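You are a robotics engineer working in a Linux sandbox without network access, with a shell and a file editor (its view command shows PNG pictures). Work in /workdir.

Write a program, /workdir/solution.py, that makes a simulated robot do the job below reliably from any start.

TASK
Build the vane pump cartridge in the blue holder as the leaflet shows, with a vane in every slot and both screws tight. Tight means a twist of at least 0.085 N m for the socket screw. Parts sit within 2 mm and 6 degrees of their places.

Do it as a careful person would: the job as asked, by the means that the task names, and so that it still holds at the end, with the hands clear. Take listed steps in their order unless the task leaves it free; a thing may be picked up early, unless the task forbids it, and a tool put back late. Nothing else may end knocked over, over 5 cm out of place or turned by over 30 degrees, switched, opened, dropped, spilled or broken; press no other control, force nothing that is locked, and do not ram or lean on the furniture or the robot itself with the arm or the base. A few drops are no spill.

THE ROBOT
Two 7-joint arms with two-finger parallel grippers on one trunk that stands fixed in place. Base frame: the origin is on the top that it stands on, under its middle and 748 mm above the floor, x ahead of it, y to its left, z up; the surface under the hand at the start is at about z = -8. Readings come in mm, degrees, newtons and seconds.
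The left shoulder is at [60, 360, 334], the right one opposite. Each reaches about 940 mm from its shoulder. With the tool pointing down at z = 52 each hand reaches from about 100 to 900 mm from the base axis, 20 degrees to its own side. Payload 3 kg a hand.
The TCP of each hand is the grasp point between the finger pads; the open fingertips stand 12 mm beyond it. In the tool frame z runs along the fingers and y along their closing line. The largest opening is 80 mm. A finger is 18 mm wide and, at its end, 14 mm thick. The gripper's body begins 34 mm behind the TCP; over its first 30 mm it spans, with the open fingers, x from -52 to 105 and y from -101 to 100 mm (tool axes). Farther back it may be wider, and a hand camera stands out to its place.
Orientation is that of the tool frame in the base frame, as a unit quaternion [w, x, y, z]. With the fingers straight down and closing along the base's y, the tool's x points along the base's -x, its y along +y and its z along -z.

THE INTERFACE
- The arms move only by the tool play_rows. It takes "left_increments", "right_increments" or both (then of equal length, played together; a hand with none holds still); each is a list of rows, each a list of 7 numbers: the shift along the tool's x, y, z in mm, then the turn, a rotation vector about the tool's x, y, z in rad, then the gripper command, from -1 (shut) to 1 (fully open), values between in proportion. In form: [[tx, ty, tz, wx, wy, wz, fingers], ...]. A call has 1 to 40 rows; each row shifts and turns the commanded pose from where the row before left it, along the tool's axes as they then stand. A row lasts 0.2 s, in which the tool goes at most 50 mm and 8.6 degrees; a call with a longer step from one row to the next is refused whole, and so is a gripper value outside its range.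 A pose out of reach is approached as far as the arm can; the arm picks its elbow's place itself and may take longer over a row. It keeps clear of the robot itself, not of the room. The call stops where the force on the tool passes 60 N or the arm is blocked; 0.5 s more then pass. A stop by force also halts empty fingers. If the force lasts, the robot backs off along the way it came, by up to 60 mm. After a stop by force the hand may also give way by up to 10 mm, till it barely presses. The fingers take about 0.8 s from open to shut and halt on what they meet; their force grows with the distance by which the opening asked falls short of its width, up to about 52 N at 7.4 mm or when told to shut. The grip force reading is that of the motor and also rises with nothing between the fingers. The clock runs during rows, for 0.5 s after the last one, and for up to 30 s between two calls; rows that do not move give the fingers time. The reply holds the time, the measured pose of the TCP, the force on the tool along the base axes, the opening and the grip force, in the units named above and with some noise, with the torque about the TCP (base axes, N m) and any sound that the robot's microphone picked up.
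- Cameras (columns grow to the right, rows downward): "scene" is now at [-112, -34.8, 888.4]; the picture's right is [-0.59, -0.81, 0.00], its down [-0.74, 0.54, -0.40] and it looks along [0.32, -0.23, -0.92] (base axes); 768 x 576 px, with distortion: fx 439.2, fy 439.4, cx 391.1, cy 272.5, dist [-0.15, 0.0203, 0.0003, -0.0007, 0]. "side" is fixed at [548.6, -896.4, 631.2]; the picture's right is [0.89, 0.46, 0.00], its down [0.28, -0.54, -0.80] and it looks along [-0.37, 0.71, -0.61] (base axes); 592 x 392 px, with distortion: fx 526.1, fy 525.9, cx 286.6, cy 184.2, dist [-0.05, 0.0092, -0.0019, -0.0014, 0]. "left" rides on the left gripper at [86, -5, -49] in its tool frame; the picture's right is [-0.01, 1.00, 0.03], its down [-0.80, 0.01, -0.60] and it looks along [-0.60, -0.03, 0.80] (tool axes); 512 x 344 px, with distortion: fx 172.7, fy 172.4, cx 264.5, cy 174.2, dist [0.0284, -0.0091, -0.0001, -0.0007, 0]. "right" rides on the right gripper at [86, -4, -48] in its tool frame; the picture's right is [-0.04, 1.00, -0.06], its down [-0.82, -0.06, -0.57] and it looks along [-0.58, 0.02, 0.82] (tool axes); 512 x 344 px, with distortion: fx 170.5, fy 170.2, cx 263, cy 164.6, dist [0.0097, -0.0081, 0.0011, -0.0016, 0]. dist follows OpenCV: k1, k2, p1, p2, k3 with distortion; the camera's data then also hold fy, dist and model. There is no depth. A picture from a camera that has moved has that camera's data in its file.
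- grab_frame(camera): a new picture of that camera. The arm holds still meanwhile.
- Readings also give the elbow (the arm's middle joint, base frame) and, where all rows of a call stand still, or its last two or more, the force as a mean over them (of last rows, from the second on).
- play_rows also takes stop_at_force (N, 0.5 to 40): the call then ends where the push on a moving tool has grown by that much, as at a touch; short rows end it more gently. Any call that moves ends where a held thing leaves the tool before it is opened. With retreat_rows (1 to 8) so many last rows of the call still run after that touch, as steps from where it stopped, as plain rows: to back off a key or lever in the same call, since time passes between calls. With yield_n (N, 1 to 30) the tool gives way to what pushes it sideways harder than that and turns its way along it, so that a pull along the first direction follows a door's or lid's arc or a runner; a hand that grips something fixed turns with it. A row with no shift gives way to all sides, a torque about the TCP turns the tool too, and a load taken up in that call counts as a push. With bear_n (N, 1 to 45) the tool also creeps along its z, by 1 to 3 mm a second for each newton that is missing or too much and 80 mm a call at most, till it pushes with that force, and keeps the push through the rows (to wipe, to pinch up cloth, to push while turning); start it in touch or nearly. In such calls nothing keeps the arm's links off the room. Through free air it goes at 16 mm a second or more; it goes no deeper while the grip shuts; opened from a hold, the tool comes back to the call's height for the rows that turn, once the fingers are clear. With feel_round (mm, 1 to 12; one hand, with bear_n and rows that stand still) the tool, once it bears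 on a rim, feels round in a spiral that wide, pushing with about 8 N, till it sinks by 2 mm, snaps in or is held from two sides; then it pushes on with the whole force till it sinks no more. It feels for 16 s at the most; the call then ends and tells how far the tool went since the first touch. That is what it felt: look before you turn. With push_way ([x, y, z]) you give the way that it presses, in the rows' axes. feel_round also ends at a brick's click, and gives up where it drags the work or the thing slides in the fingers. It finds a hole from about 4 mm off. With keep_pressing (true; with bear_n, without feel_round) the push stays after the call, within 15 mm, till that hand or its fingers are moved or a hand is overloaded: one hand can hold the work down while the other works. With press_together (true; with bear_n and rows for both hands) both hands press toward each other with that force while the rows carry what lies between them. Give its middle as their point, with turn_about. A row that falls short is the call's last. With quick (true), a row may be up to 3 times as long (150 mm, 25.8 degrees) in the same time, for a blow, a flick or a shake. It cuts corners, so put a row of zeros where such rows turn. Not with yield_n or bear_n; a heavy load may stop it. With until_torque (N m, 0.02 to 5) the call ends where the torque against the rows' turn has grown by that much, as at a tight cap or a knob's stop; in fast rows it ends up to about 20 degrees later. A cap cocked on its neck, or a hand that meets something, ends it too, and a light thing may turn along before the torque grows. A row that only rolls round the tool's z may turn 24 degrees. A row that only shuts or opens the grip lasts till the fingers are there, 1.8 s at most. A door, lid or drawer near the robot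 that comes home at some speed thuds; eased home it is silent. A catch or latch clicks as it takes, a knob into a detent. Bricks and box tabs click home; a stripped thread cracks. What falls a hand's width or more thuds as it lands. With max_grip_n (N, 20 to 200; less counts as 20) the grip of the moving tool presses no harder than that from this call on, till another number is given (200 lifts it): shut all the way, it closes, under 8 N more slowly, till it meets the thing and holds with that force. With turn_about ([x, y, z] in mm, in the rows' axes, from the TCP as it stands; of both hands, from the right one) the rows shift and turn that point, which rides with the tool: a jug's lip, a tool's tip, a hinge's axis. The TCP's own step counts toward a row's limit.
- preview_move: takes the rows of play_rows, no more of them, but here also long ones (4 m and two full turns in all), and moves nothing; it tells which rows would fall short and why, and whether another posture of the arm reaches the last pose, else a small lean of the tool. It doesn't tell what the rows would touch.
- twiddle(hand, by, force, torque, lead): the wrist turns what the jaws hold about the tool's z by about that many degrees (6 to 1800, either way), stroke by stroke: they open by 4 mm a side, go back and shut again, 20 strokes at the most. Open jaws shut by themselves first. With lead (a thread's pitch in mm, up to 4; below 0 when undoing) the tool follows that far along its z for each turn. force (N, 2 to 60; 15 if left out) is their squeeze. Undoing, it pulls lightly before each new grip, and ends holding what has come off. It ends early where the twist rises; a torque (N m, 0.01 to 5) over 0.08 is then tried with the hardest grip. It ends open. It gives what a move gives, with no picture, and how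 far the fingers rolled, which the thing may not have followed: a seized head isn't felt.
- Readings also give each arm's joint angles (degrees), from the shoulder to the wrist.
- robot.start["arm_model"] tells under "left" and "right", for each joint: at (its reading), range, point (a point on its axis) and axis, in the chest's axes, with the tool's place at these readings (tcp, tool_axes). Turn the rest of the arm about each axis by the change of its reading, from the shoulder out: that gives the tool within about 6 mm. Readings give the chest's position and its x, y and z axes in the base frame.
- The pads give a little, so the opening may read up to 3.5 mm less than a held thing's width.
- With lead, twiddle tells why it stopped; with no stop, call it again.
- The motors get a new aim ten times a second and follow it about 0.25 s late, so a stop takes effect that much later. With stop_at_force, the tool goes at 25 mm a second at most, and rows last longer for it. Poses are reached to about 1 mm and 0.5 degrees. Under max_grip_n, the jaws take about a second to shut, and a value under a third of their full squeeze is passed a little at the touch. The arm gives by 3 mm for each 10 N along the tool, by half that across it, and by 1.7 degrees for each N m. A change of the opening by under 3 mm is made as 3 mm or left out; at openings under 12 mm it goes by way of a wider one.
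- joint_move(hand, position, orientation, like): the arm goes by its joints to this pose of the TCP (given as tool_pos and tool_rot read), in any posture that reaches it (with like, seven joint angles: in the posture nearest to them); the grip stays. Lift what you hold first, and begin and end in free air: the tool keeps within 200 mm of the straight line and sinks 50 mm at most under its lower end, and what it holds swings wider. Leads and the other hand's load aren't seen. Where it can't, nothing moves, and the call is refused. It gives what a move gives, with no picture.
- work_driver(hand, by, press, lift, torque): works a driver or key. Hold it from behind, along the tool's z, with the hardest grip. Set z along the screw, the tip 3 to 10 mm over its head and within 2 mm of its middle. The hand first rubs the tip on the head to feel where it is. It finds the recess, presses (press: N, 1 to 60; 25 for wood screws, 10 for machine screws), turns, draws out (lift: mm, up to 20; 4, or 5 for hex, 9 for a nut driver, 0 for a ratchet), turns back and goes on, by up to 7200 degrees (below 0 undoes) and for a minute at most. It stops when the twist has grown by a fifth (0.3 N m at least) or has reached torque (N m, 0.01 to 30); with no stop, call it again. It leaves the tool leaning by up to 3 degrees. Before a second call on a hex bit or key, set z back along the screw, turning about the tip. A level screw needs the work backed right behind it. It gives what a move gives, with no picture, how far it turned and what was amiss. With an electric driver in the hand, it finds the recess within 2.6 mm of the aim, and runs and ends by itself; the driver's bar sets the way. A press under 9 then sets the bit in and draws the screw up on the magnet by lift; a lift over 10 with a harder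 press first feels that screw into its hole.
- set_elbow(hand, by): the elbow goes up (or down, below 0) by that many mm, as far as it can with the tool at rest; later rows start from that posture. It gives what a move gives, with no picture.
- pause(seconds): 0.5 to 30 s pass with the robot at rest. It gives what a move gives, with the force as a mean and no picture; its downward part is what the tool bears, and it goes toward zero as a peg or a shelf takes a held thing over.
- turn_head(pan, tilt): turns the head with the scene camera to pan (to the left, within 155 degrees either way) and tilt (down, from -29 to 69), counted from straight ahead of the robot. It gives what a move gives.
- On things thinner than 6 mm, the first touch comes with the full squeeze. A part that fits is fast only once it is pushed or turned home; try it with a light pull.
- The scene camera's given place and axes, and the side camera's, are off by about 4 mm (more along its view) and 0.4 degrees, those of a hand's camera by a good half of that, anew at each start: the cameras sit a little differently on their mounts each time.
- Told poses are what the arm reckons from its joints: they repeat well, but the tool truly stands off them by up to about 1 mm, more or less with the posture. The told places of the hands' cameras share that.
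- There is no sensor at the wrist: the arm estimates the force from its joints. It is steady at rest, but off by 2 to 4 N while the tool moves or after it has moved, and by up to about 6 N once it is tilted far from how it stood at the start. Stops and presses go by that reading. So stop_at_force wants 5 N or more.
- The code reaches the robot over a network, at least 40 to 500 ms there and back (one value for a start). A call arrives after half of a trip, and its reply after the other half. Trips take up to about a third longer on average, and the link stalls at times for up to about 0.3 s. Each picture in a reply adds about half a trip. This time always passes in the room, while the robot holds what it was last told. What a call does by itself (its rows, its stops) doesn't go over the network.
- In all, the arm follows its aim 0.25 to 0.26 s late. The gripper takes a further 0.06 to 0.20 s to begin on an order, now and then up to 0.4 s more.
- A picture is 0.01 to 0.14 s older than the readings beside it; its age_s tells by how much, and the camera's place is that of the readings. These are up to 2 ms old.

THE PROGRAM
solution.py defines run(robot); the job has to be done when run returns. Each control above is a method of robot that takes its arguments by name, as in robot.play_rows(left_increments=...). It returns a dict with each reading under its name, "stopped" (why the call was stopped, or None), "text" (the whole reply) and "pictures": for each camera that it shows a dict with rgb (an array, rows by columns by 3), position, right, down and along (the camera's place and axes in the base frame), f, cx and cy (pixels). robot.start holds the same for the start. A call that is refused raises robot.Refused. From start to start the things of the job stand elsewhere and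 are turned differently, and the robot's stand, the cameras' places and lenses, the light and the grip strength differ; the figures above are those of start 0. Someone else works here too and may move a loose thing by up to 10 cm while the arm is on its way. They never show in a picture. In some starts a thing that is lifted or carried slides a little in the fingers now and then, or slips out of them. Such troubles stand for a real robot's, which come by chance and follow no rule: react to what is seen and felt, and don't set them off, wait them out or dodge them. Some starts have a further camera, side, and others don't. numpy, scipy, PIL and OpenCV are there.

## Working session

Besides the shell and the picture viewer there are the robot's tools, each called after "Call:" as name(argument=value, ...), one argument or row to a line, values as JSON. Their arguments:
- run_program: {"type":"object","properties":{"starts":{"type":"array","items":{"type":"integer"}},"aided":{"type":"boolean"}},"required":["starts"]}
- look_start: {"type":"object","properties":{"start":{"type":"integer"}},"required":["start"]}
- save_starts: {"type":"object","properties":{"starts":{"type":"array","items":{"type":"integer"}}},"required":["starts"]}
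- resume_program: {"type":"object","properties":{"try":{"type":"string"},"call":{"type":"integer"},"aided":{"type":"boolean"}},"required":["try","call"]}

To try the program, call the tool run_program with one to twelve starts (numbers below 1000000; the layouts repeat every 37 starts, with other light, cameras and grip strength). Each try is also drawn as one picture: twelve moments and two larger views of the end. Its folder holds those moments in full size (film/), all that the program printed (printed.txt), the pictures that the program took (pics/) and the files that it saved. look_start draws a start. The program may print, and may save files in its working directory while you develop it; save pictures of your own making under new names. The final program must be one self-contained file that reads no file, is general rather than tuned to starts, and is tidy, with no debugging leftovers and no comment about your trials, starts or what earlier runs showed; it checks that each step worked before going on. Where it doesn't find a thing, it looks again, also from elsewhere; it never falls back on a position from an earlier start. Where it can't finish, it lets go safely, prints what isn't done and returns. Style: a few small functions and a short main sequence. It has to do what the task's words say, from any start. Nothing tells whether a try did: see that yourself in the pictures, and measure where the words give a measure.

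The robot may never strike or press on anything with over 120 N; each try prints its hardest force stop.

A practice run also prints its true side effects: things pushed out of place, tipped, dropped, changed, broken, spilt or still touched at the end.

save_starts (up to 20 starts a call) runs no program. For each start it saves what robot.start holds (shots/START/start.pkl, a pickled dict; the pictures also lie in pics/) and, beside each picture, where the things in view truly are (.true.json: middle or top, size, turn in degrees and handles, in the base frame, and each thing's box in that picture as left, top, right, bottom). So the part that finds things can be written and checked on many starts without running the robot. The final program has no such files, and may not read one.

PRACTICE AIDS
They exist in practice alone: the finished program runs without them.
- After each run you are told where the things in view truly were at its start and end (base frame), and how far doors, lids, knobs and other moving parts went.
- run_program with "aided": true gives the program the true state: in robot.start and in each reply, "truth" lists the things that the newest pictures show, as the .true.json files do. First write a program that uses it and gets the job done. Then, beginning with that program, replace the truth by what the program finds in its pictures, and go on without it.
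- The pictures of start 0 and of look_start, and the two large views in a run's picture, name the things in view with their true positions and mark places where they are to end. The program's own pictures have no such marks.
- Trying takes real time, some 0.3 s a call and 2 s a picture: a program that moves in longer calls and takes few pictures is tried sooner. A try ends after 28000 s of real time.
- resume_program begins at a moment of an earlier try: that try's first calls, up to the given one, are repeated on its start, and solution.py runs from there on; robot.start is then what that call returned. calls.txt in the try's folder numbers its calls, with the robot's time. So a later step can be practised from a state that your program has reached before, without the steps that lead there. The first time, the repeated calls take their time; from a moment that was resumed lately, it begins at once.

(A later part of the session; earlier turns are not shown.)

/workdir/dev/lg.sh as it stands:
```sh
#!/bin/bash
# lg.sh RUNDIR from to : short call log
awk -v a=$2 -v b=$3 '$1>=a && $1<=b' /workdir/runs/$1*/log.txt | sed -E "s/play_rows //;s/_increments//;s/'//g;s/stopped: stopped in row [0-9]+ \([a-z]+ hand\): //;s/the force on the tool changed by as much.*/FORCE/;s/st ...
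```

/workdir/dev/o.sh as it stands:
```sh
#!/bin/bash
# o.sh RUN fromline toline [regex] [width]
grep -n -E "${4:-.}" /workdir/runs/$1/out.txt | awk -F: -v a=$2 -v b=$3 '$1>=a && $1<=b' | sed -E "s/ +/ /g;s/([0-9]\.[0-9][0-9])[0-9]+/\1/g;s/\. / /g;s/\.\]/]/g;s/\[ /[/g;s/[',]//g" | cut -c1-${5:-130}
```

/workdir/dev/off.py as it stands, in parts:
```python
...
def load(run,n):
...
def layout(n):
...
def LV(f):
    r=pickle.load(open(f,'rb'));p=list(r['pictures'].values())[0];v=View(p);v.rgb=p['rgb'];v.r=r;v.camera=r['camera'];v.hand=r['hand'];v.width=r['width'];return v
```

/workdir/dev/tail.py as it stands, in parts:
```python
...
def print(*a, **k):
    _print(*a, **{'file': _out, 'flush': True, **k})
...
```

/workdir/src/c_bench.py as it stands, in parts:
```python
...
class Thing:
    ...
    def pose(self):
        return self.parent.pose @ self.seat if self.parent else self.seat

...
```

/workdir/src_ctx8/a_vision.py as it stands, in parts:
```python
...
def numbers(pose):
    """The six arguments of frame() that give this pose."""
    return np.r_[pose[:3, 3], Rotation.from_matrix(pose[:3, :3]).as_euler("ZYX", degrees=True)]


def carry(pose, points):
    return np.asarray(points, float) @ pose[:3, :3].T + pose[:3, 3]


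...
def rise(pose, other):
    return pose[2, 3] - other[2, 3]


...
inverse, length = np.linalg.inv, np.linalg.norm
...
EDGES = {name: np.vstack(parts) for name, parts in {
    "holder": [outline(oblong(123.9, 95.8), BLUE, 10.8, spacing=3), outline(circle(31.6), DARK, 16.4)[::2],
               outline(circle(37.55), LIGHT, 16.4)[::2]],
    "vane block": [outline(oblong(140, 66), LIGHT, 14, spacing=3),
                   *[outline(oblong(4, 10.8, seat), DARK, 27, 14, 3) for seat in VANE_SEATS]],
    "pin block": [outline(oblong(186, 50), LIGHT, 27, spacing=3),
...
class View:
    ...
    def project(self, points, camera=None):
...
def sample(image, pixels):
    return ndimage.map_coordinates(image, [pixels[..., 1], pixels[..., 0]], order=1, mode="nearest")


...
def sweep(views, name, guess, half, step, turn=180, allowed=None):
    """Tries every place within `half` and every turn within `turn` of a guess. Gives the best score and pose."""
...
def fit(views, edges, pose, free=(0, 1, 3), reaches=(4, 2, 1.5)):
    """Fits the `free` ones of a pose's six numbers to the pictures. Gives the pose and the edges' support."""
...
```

View /workdir/out/m.png

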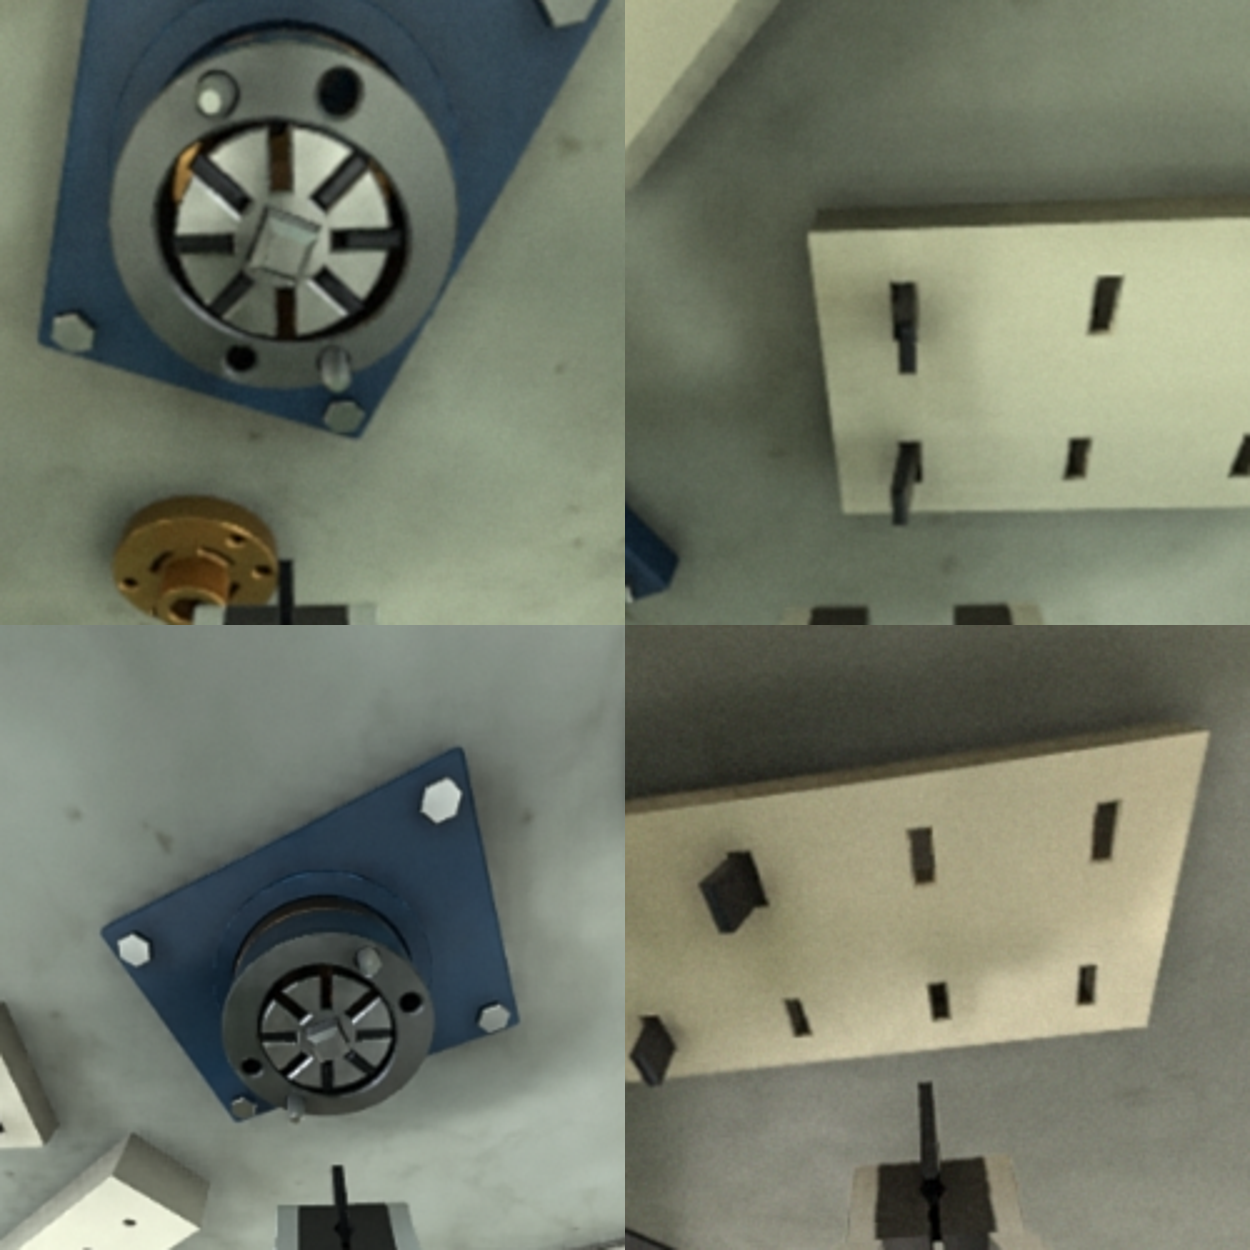

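```bash
cd /workdir; dev/lg.sh 053_start116 419 432 | cut -c1-90; dev/o.sh 053_start124 1 45 "survey|trouble|plan|locate|FALLEN" 200 | head -24;  dev/o.sh 053_start113 1 75 "survey|trouble|plan rotor|locate|FALLEN|leads|spot|trust" 170 | head -24
```

```text
419 570.1 {left: 8, saf: 8} [278.8, -140.6, 72.8] [1.6, 0.4, -0.5] 2.2 {} 
420 570.8 {left: 1} [279.7, -140.0, 73.0] [1.7, 1.3, -0.1] 2.2 {} 
421 572.0 {left: 3, saf: 8} [279.8, -140.9, 67.9] [0.2, 0.5, 4.1] 2.2 {} 
422 572.8 {left: 1} [280.0, -141.3, 67.8] [0.9, 0.6, 6.7] 2.2 {} 
423 573.5 {left: 1} [280.0, -141.4, 67.8] [-1.1, 3.9, 10.1] 2.2 {} 
424 574.2 {left: 1} [279.9, -141.4, 67.8] [-1.0, 3.9, 10.2] 2.2 {} 
425 575.0 {left: 1} [280.0, -141.3, 67.8] [-2.3, 1.9, 7.8] 2.2 {} 
426 575.8 {left: 1} [279.9, -141.2, 67.8] [-0.7, 0.8, 9.2] 2.2 {} 
427 576.5 {left: 1} [279.9, -141.2, 67.8] [-0.7, 0.6, 9.0] 2.2 {} 
428 577.3 {left: 1} [280.0, -140.9, 67.8] [0.6, -1.2, 8.3] 2.2 {} 
429 578.0 {left: 1} [279.7, -140.8, 67.6] [1.7, -0.6, 8.4] 2.2 {} 
430 578.8 {left: 1} [279.4, -141.3, 67.8] [2.3, 1.7, 9.2] 2.2 {} 
431 579.5 {left: 1} [279.4, -141.3, 67.8] [2.2, 1.7, 9.1] 2.2 {} 
432 580.3 {left: 1} [279.4, -141.4, 67.8] [-0.7, 4.3, 10.4] 2.2 {} 
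1:survey {holde: (0.49 298 -14 -89) vane : (0.76 188 -182 -55) pin b: (0.51 408 -216 -103) port : (0.75 306 122 -65) press: (0.58 442 78 54) cam r: (0.55 178 4 -50) rotor: (0.77 46 102 20)}
2:survey {holde: (0.49 298 -14 -89) vane : (0.76 188 -182 -55) pin b: (0.51 408 -216 -103) port : (0.75 306 122 -65) press: (0.58 442 78 54) cam r: (0.55 178 4 -50) rotor: (0.77 46 102 20)}
3:survey {holde: (0.49 298 -14 -89) vane : (0.76 188 -182 -55) pin b: (0.52 408 -222 -103) port : (0.75 306 122 -65) press: (0.58 442 78 54) cam r: (0.55 178 4 -50) rotor: (0.77 46 102 20)}
4:#13survey {holde: (0.49 298 -14 -89) vane : (0.76 188 -182 -55) pin b: (0.52 408 -222 -103) port : (0.75 306 122 -65) press: (0.58 442 78 54) cam r: (0.55 178 4 -50) rotor: (0.77 46 102 20)}
5:#16survey {holde: (0.49 298 -14 -89) vane : (0.76 188 -182 -55) pin b: (0.62 412 -224 -103) port : (0.75 306 122 -65) press: (0.58 442 78 54) cam r: (0.55 178 4 -50) rotor: (0.77 46 102 20)}
8:plan port plate 4.2 (right False [0.0 0.0 -150.0 0.0])
9:#53 locate port plate 0.86 0.81 moved [2.4 2 0 -0.1]
19:plan dowel 1.4 (right False [0.0 0.0 90.0 0.0])
20:#83 locate pin block 0.34 0.73 moved [-4.1 -3.4 0 -0.3]
23:trouble: the dowel slipped out of the fingers
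27:FALLEN lying dowel 110 [370 -36 0 -86] sq err [-0 0 -0] 90
28:plan lying dowel inf False
29:plan lying dowel 4.4 (left False [-0.0 -0.0 -91.0 0.0])
35:trouble: the right hand was stopped on its way to [746 -517 79]
40:trouble: the right hand was stopped on its way to [746 -517 79]
44:FALLEN lying dowel 239 [445 -25 0 1] sq err [0 -1 -0] 90
45:plan lying dowel 3.6 (left False [10.0 -0.0 180.0 0.0])
1:survey {holde: (0.47 310 -26 -85) vane : (0.73 264 -196 -43) pin b: (0.57 442 -176 -106) port : (0.66 322 314 -130) press: (0.57 328 72 -50) cam r: (0.49 210 -68 -15) r
5:#37 locate port plate 0.77 0.73 moved [-1.7 1.8 0 0.6]
16:#72 locate pin block 0.68 0.52 moved [-2.2 1.9 0 0.6]
26:#98 locate pin block 0.75 0.77 moved [0.3 0.2 0 0.1]
36:plan rotor 2.1 (right False [0.0 0.0 120.0 0.0])
37:#127 locate rotor 0.67 0.75 moved [3.3 -0.3 0 -3.1]
39:trouble: the rotor slipped out of the fingers
40: leads (210 40 0.38) (172 20 0.39) (224 -47 0.39) (224 -79 0.42) (184 -53 0.33)
41:#143#146#150#153 spot (1.1 rotor 200 30 13 -91 42 0)
42: trust 1.62
43:FALLEN rotor 153 [200 22 0 -91] [42 0] err [51 111 -10] 0
44:plan rotor 2.0 (right False [3.0 -0.0 180.0 3.0])
45:trouble: the fingers met something on their way to the rotor
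46: leads (172 20 0.4) (214 40 0.34) (224 -79 0.43) (224 -47 0.38) (184 -53 0.33)
47:#168#171#174#177 spot (1.1 rotor 200 15 13 85 38 0)
48: trust 1.38
49:FALLEN rotor 177 [200 22 0 85] [38 -0] err [51 111 -10] 0
50:plan rotor 1.6 (right False [4.0 0.0 -0.0 23.0])
51:trouble: the fingers met something on their way to the rotor
52: leads (214 40 0.38) (178 20 0.38) (224 -79 0.43) (226 -49 0.38) (184 -53 0.33)
53:#193#196#199#202 spot (1.1 rotor 195 17 11 56 36 0)
54:#211#214#217#220 spot (1.08 rotor 203 16 12 107 39 0)
55:#228#231#234#238 spot (0.5 rotor 264 -105 16 -136 55 0)
56: trust 1.22
```

```bash
cd /workdir; cat > dev/t2.py <<'E'
exec(open('/workdir/dev/off.py').read())
import re,collections
for run in sys.argv[1:]:
    D=collections.defaultdict(list)
    for l in open(f'/workdir/runs/{run}/out.txt'):
        m=re.match(r'#(\d+) (mark|locate) (holder|vane block|pin block)',l)
        if not m: continue
        v=LV(f'/workdir/runs/{run}/v{int(m[1]):04d}.pkl');k=m[3];P=v.r['things'][k];h=list(v.r['pictures'])[0][0]
        if k!='holder': P=sweep([v],k,P,25,1.0,14)[1]
        P0,s0=fit([v],EDGES[k],P,(0,1,3),(5,3,2,1.5))
        P1,s1=fit([v],EDGES[k],P,range(4),(5,3,2,1.5))
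        D[k[:4],h].append((rise(P1,P),s0,s1))
    print(run,*[f'{k}-{h} n{len(x)} dz {np.mean(x,0)[0]:.1f}±{np.std(x,0)[0]:.1f} s {np.min(x,0)[1]:.2f}>{np.min(x,0)[2]:.2f} |' for (k,h),x in sorted(D.items())],flush=True)
E
(OMP_NUM_THREADS=1 python3 dev/t2.py 053_start116 053_start113 053_start114 053_start117 053_start120 > /tmp/a.txt &  OMP_NUM_THREADS=1 python3 dev/t2.py 053_start121 053_start122 053_start125 053_start129 053_start145 > /tmp/b.txt; wait); cat /tmp/a.txt /tmp/b.txt
```

```text
053_start116 hold-l n9 dz 1.2±0.3 s 0.36>0.38 | hold-r n6 dz 0.2±0.7 s 0.42>0.41 | pin -l n2 dz 1.6±0.0 s 0.71>0.77 | vane-l n14 dz 2.0±0.3 s 0.12>0.61 | vane-r n6 dz 1.2±0.5 s 0.49>0.67 |
053_start113 hold-l n11 dz -1.8±0.5 s 0.46>0.45 | hold-r n7 dz 0.5±2.3 s 0.41>0.41 | pin -l n2 dz -0.6±0.4 s 0.52>0.52 | pin -r n5 dz 0.2±0.5 s 0.45>0.46 | vane-l n10 dz -1.5±0.4 s 0.42>0.69 |
053_start114 hold-l n10 dz 0.2±0.5 s 0.38>0.36 | hold-r n1 dz -0.0±0.0 s 0.50>0.50 | pin -l n2 dz 1.5±0.1 s 0.53>0.76 | vane-l n8 dz 0.9±0.4 s 0.16>0.16 |
053_start117 hold-l n15 dz 0.8±0.9 s 0.48>0.49 | hold-r n5 dz -0.5±0.7 s 0.46>0.46 | pin -l n3 dz 0.9±0.3 s 0.76>0.76 | pin -r n3 dz -0.1±1.0 s 0.52>0.50 | vane-l n9 dz 1.5±0.7 s 0.48>0.69 |
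053_start120 hold-l n4 dz 1.2±1.3 s 0.37>0.36 | hold-r n19 dz -0.3±1.5 s 0.43>0.43 | pin -l n2 dz 1.0±0.1 s 0.62>0.62 | pin -r n4 dz -0.1±1.0 s 0.51>0.55 | vane-r n8 dz 0.7±0.2 s 0.64>0.69 |
053_start121 hold-l n10 dz -0.9±0.5 s 0.47>0.46 | hold-r n13 dz -1.1±0.5 s 0.43>0.42 | pin -r n6 dz -0.2±0.4 s 0.62>0.62 | vane-l n8 dz 0.1±0.5 s 0.72>0.70 |
053_start122 hold-l n12 dz -0.5±1.8 s 0.37>0.07 | hold-r n8 dz -0.6±1.4 s 0.41>0.41 | pin -l n4 dz 1.0±0.3 s 0.64>0.68 | pin -r n4 dz 1.9±0.1 s 0.58>0.71 | vane-l n4 dz 0.6±0.1 s 0.66>0.66 | vane-r n6 dz 1.6±0.3 s 0.44>0.61 |
053_start125 hold-l n28 dz -0.2±1.1 s 0.44>0.44 | hold-r n1 dz -0.0±0.0 s 0.52>0.52 | pin -l n9 dz 0.3±1.0 s 0.45>0.54 | pin -r n2 dz -0.1±0.3 s 0.54>0.68 | vane-l n12 dz 0.6±0.2 s 0.62>0.66 |
053_start129 hold-l n11 dz -1.1±0.5 s 0.47>0.41 | hold-r n11 dz -0.8±0.6 s 0.43>0.43 | pin -r n6 dz 0.4±0.6 s 0.60>0.61 | vane-l n10 dz -0.5±0.2 s 0.66>0.66 |
053_start145 hold-l n8 dz -0.4±0.3 s 0.43>0.44 | hold-r n14 dz -0.2±0.6 s 0.45>0.46 | pin -l n2 dz -0.1±0.4 s 0.77>0.77 | pin -r n4 dz 0.6±0.3 s 0.64>0.68 | vane-l n2 dz 0.2±0.3 s 0.69>0.69 | vane-r n6 dz 0.6±0.5 s 0.65>0.73 |
```

```bash
cd /workdir; dev/o.sh 053_start124 29 45 . 200; dev/lg.sh 053_start124 130 175 | grep -i "stopped" | cut -c1-220; cat > dev/t2.py <<'E'
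exec(open('/workdir/dev/off.py').read())
from PIL import Image
a=[LV(f'/workdir/runs/053_start113/v{n:04d}.pkl').rgb for n in (143,150,127)]
import os
fs=sorted(glob.glob('/workdir/runs/053_start124/pics/*scene*.png'));print([f[-14:] for f in fs][:9])
b=[np.array(Image.open(f).convert('RGB')) for f in (fs[1],fs[5])]
Image.fromarray(np.vstack([np.hstack(a),np.hstack(b)])).save('/workdir/out/m.png')
E
python3 dev/t2.py
```

```text
29:plan lying dowel 4.4 (left False [-0.0 -0.0 -91.0 0.0])
30: held 44.5 [-0 -0 -0 0]
31: leads (445 77 0.16) (263 -63 0.16) (443 -229 0.15) (731 -491 0.28) (571 -133 0.12)
32:#131#134#137#140 spot (0.32 lying dowel 459 92 7 -19 1 0) (0.23 lying dowel 478 82 28 -80 8 0) (0.22 lying dowel 430 76 14 -85 14 0)
33:#143#146#149#152 spot (0.51 lying dowel 292 -78 11 0 0 0)
34:#156#159#162#165 spot (0.42 lying dowel 420 -237 52 77 -2 0) (0.4 lying dowel 445 -192 23 76 0 0) (0.37 lying dowel 411 -261 50 66 -5 0)
35:trouble: the right hand was stopped on its way to [746 -517 79]
36: leads (443 77 0.15) (443 -229 0.19) (265 -63 0.16) (731 -491 0.3) (567 -97 0.12)
37:#180#183#186#189 spot (0.29 lying dowel 458 92 7 -19 -1 0) (0.22 lying dowel 444 59 8 -22 3 0)
38:#192#195#198#202 spot (0.4 lying dowel 429 -260 24 76 0 0) (0.4 lying dowel 437 -223 24 76 0 0) (0.38 lying dowel 421 -236 52 75 -1 0)
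39:#205#208#211#214 spot (0.21 lying dowel 300 -26 22 -49 -2 0)
40:trouble: the right hand was stopped on its way to [746 -517 79]
41: leads (441 -25 0.14) (441 77 0.15) (423 -257 0.18) (347 -65 0.12) (151 -151 0.22)
42:#229#232#235#239 spot (1.3 lying dowel 445 -25 0 1 1 0) (0.65 lying dowel 427 -26 0 1 -2 0)
43: trust 1.54
44:FALLEN lying dowel 239 [445 -25 0 1] sq err [0 -1 -0] 90
45:plan lying dowel 3.6 (left False [10.0 -0.0 180.0 0.0])
['/000_scene.png', '/005_scene.png', '/008_scene.png', '/011_scene.png', '/117_scene.png', '/152_scene.png', '/206_scene.png', '/259_scene.png', '/365_scene.png']
```

View /workdir/out/m.png

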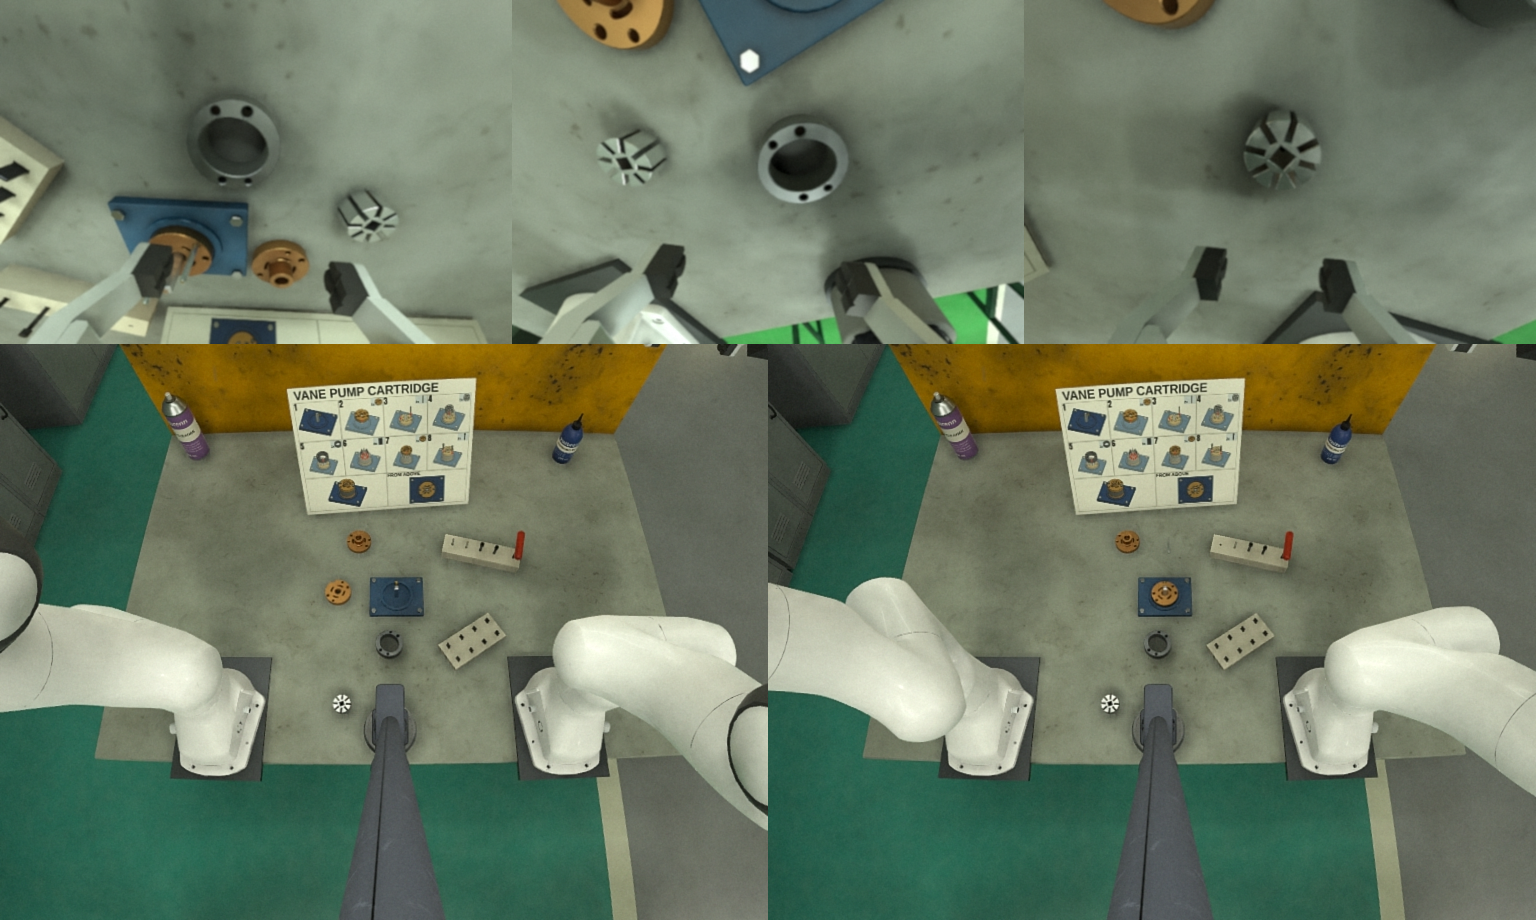

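```bash
cd /workdir; cat > dev/t2.py <<'E'
exec(open('/workdir/dev/off.py').read())
job=('plate','rotor','ring','vane','dowel','screw','block','leaflet','key','holder')
J=[]
for n in range(37):
    b=layout(n);T=json.load(open(f'/workdir/shots/{n}/all.json'))
    if b.leaflet_foot is None: print(n,'no leaflet');continue
    I=inverse(b.leaflet_foot)
    J+=[carry(I,t['centre'])[:2] for t in T if any(k in t['name'] for k in job) and 'leaf' not in t['name']]
    o=[(t['name'][:9],*carry(I,t['centre'])[:2].astype(int).tolist()) for t in T if not any(k in t['name'] for k in job)]
    if o: print(n,int(numbers(b.leaflet_foot)[3]),*o)
print(np.min(J,0),np.max(J,0))
E
python3 dev/t2.py | cut -c1-150
```

```text
1 no leaflet
4 -77 ('marking b', 553, 81)
6 no leaflet
9 no leaflet
25 -93 ('marking b', 625, 274)
29 no leaflet
[-440.3 -490.3] [439.8  21.4]
```

```bash
cd /workdir; cat > dev/t2.py <<'E'
exec(open('/workdir/dev/off.py').read())
from PIL import Image
ims={}
for d in sorted(glob.glob('/workdir/runs/0[345]*'))[::-1]:
    n=int(d.split('start')[1])%37;fs=sorted(glob.glob(d+'/s*.pkl'))
    if n in ims or not fs: continue
    try:
        b=load(d.split('/')[-1],int(fs[0][-8:-4]));v=b.first_view;v.layers
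    except Exception: continue
    y,x=np.mgrid[400:-600:-6,-750:750:6];G=carry(b.leaflet_foot,np.stack([x,y,0*x],-1))
    p=v.project(G);l0,l1=[sample(l,p) for l in v.layers]
    im=np.clip(np.stack([l0+l1/2,l0,l0-l1/2],-1)*115,0,255).astype(np.uint8)
    im[abs(y)<3]=(255,0,0)
    R=length(G-b.things['holder'].pose[:3,3],axis=-1);im[abs(R-420)<3]=(0,0,255)
    cv2.putText(im,str(n),(2,14),0,.5,(0,255,255),1);ims[n]=im
L=[ims[k] for k in sorted(ims)];L+=[L[0]*0]*(-len(L)%6)
Image.fromarray(np.vstack([np.hstack(L[i:i+6]) for i in range(0,len(L),6)])).save('/workdir/out/m.png')
E
python3 dev/t2.py
```

```text
(no output)
```

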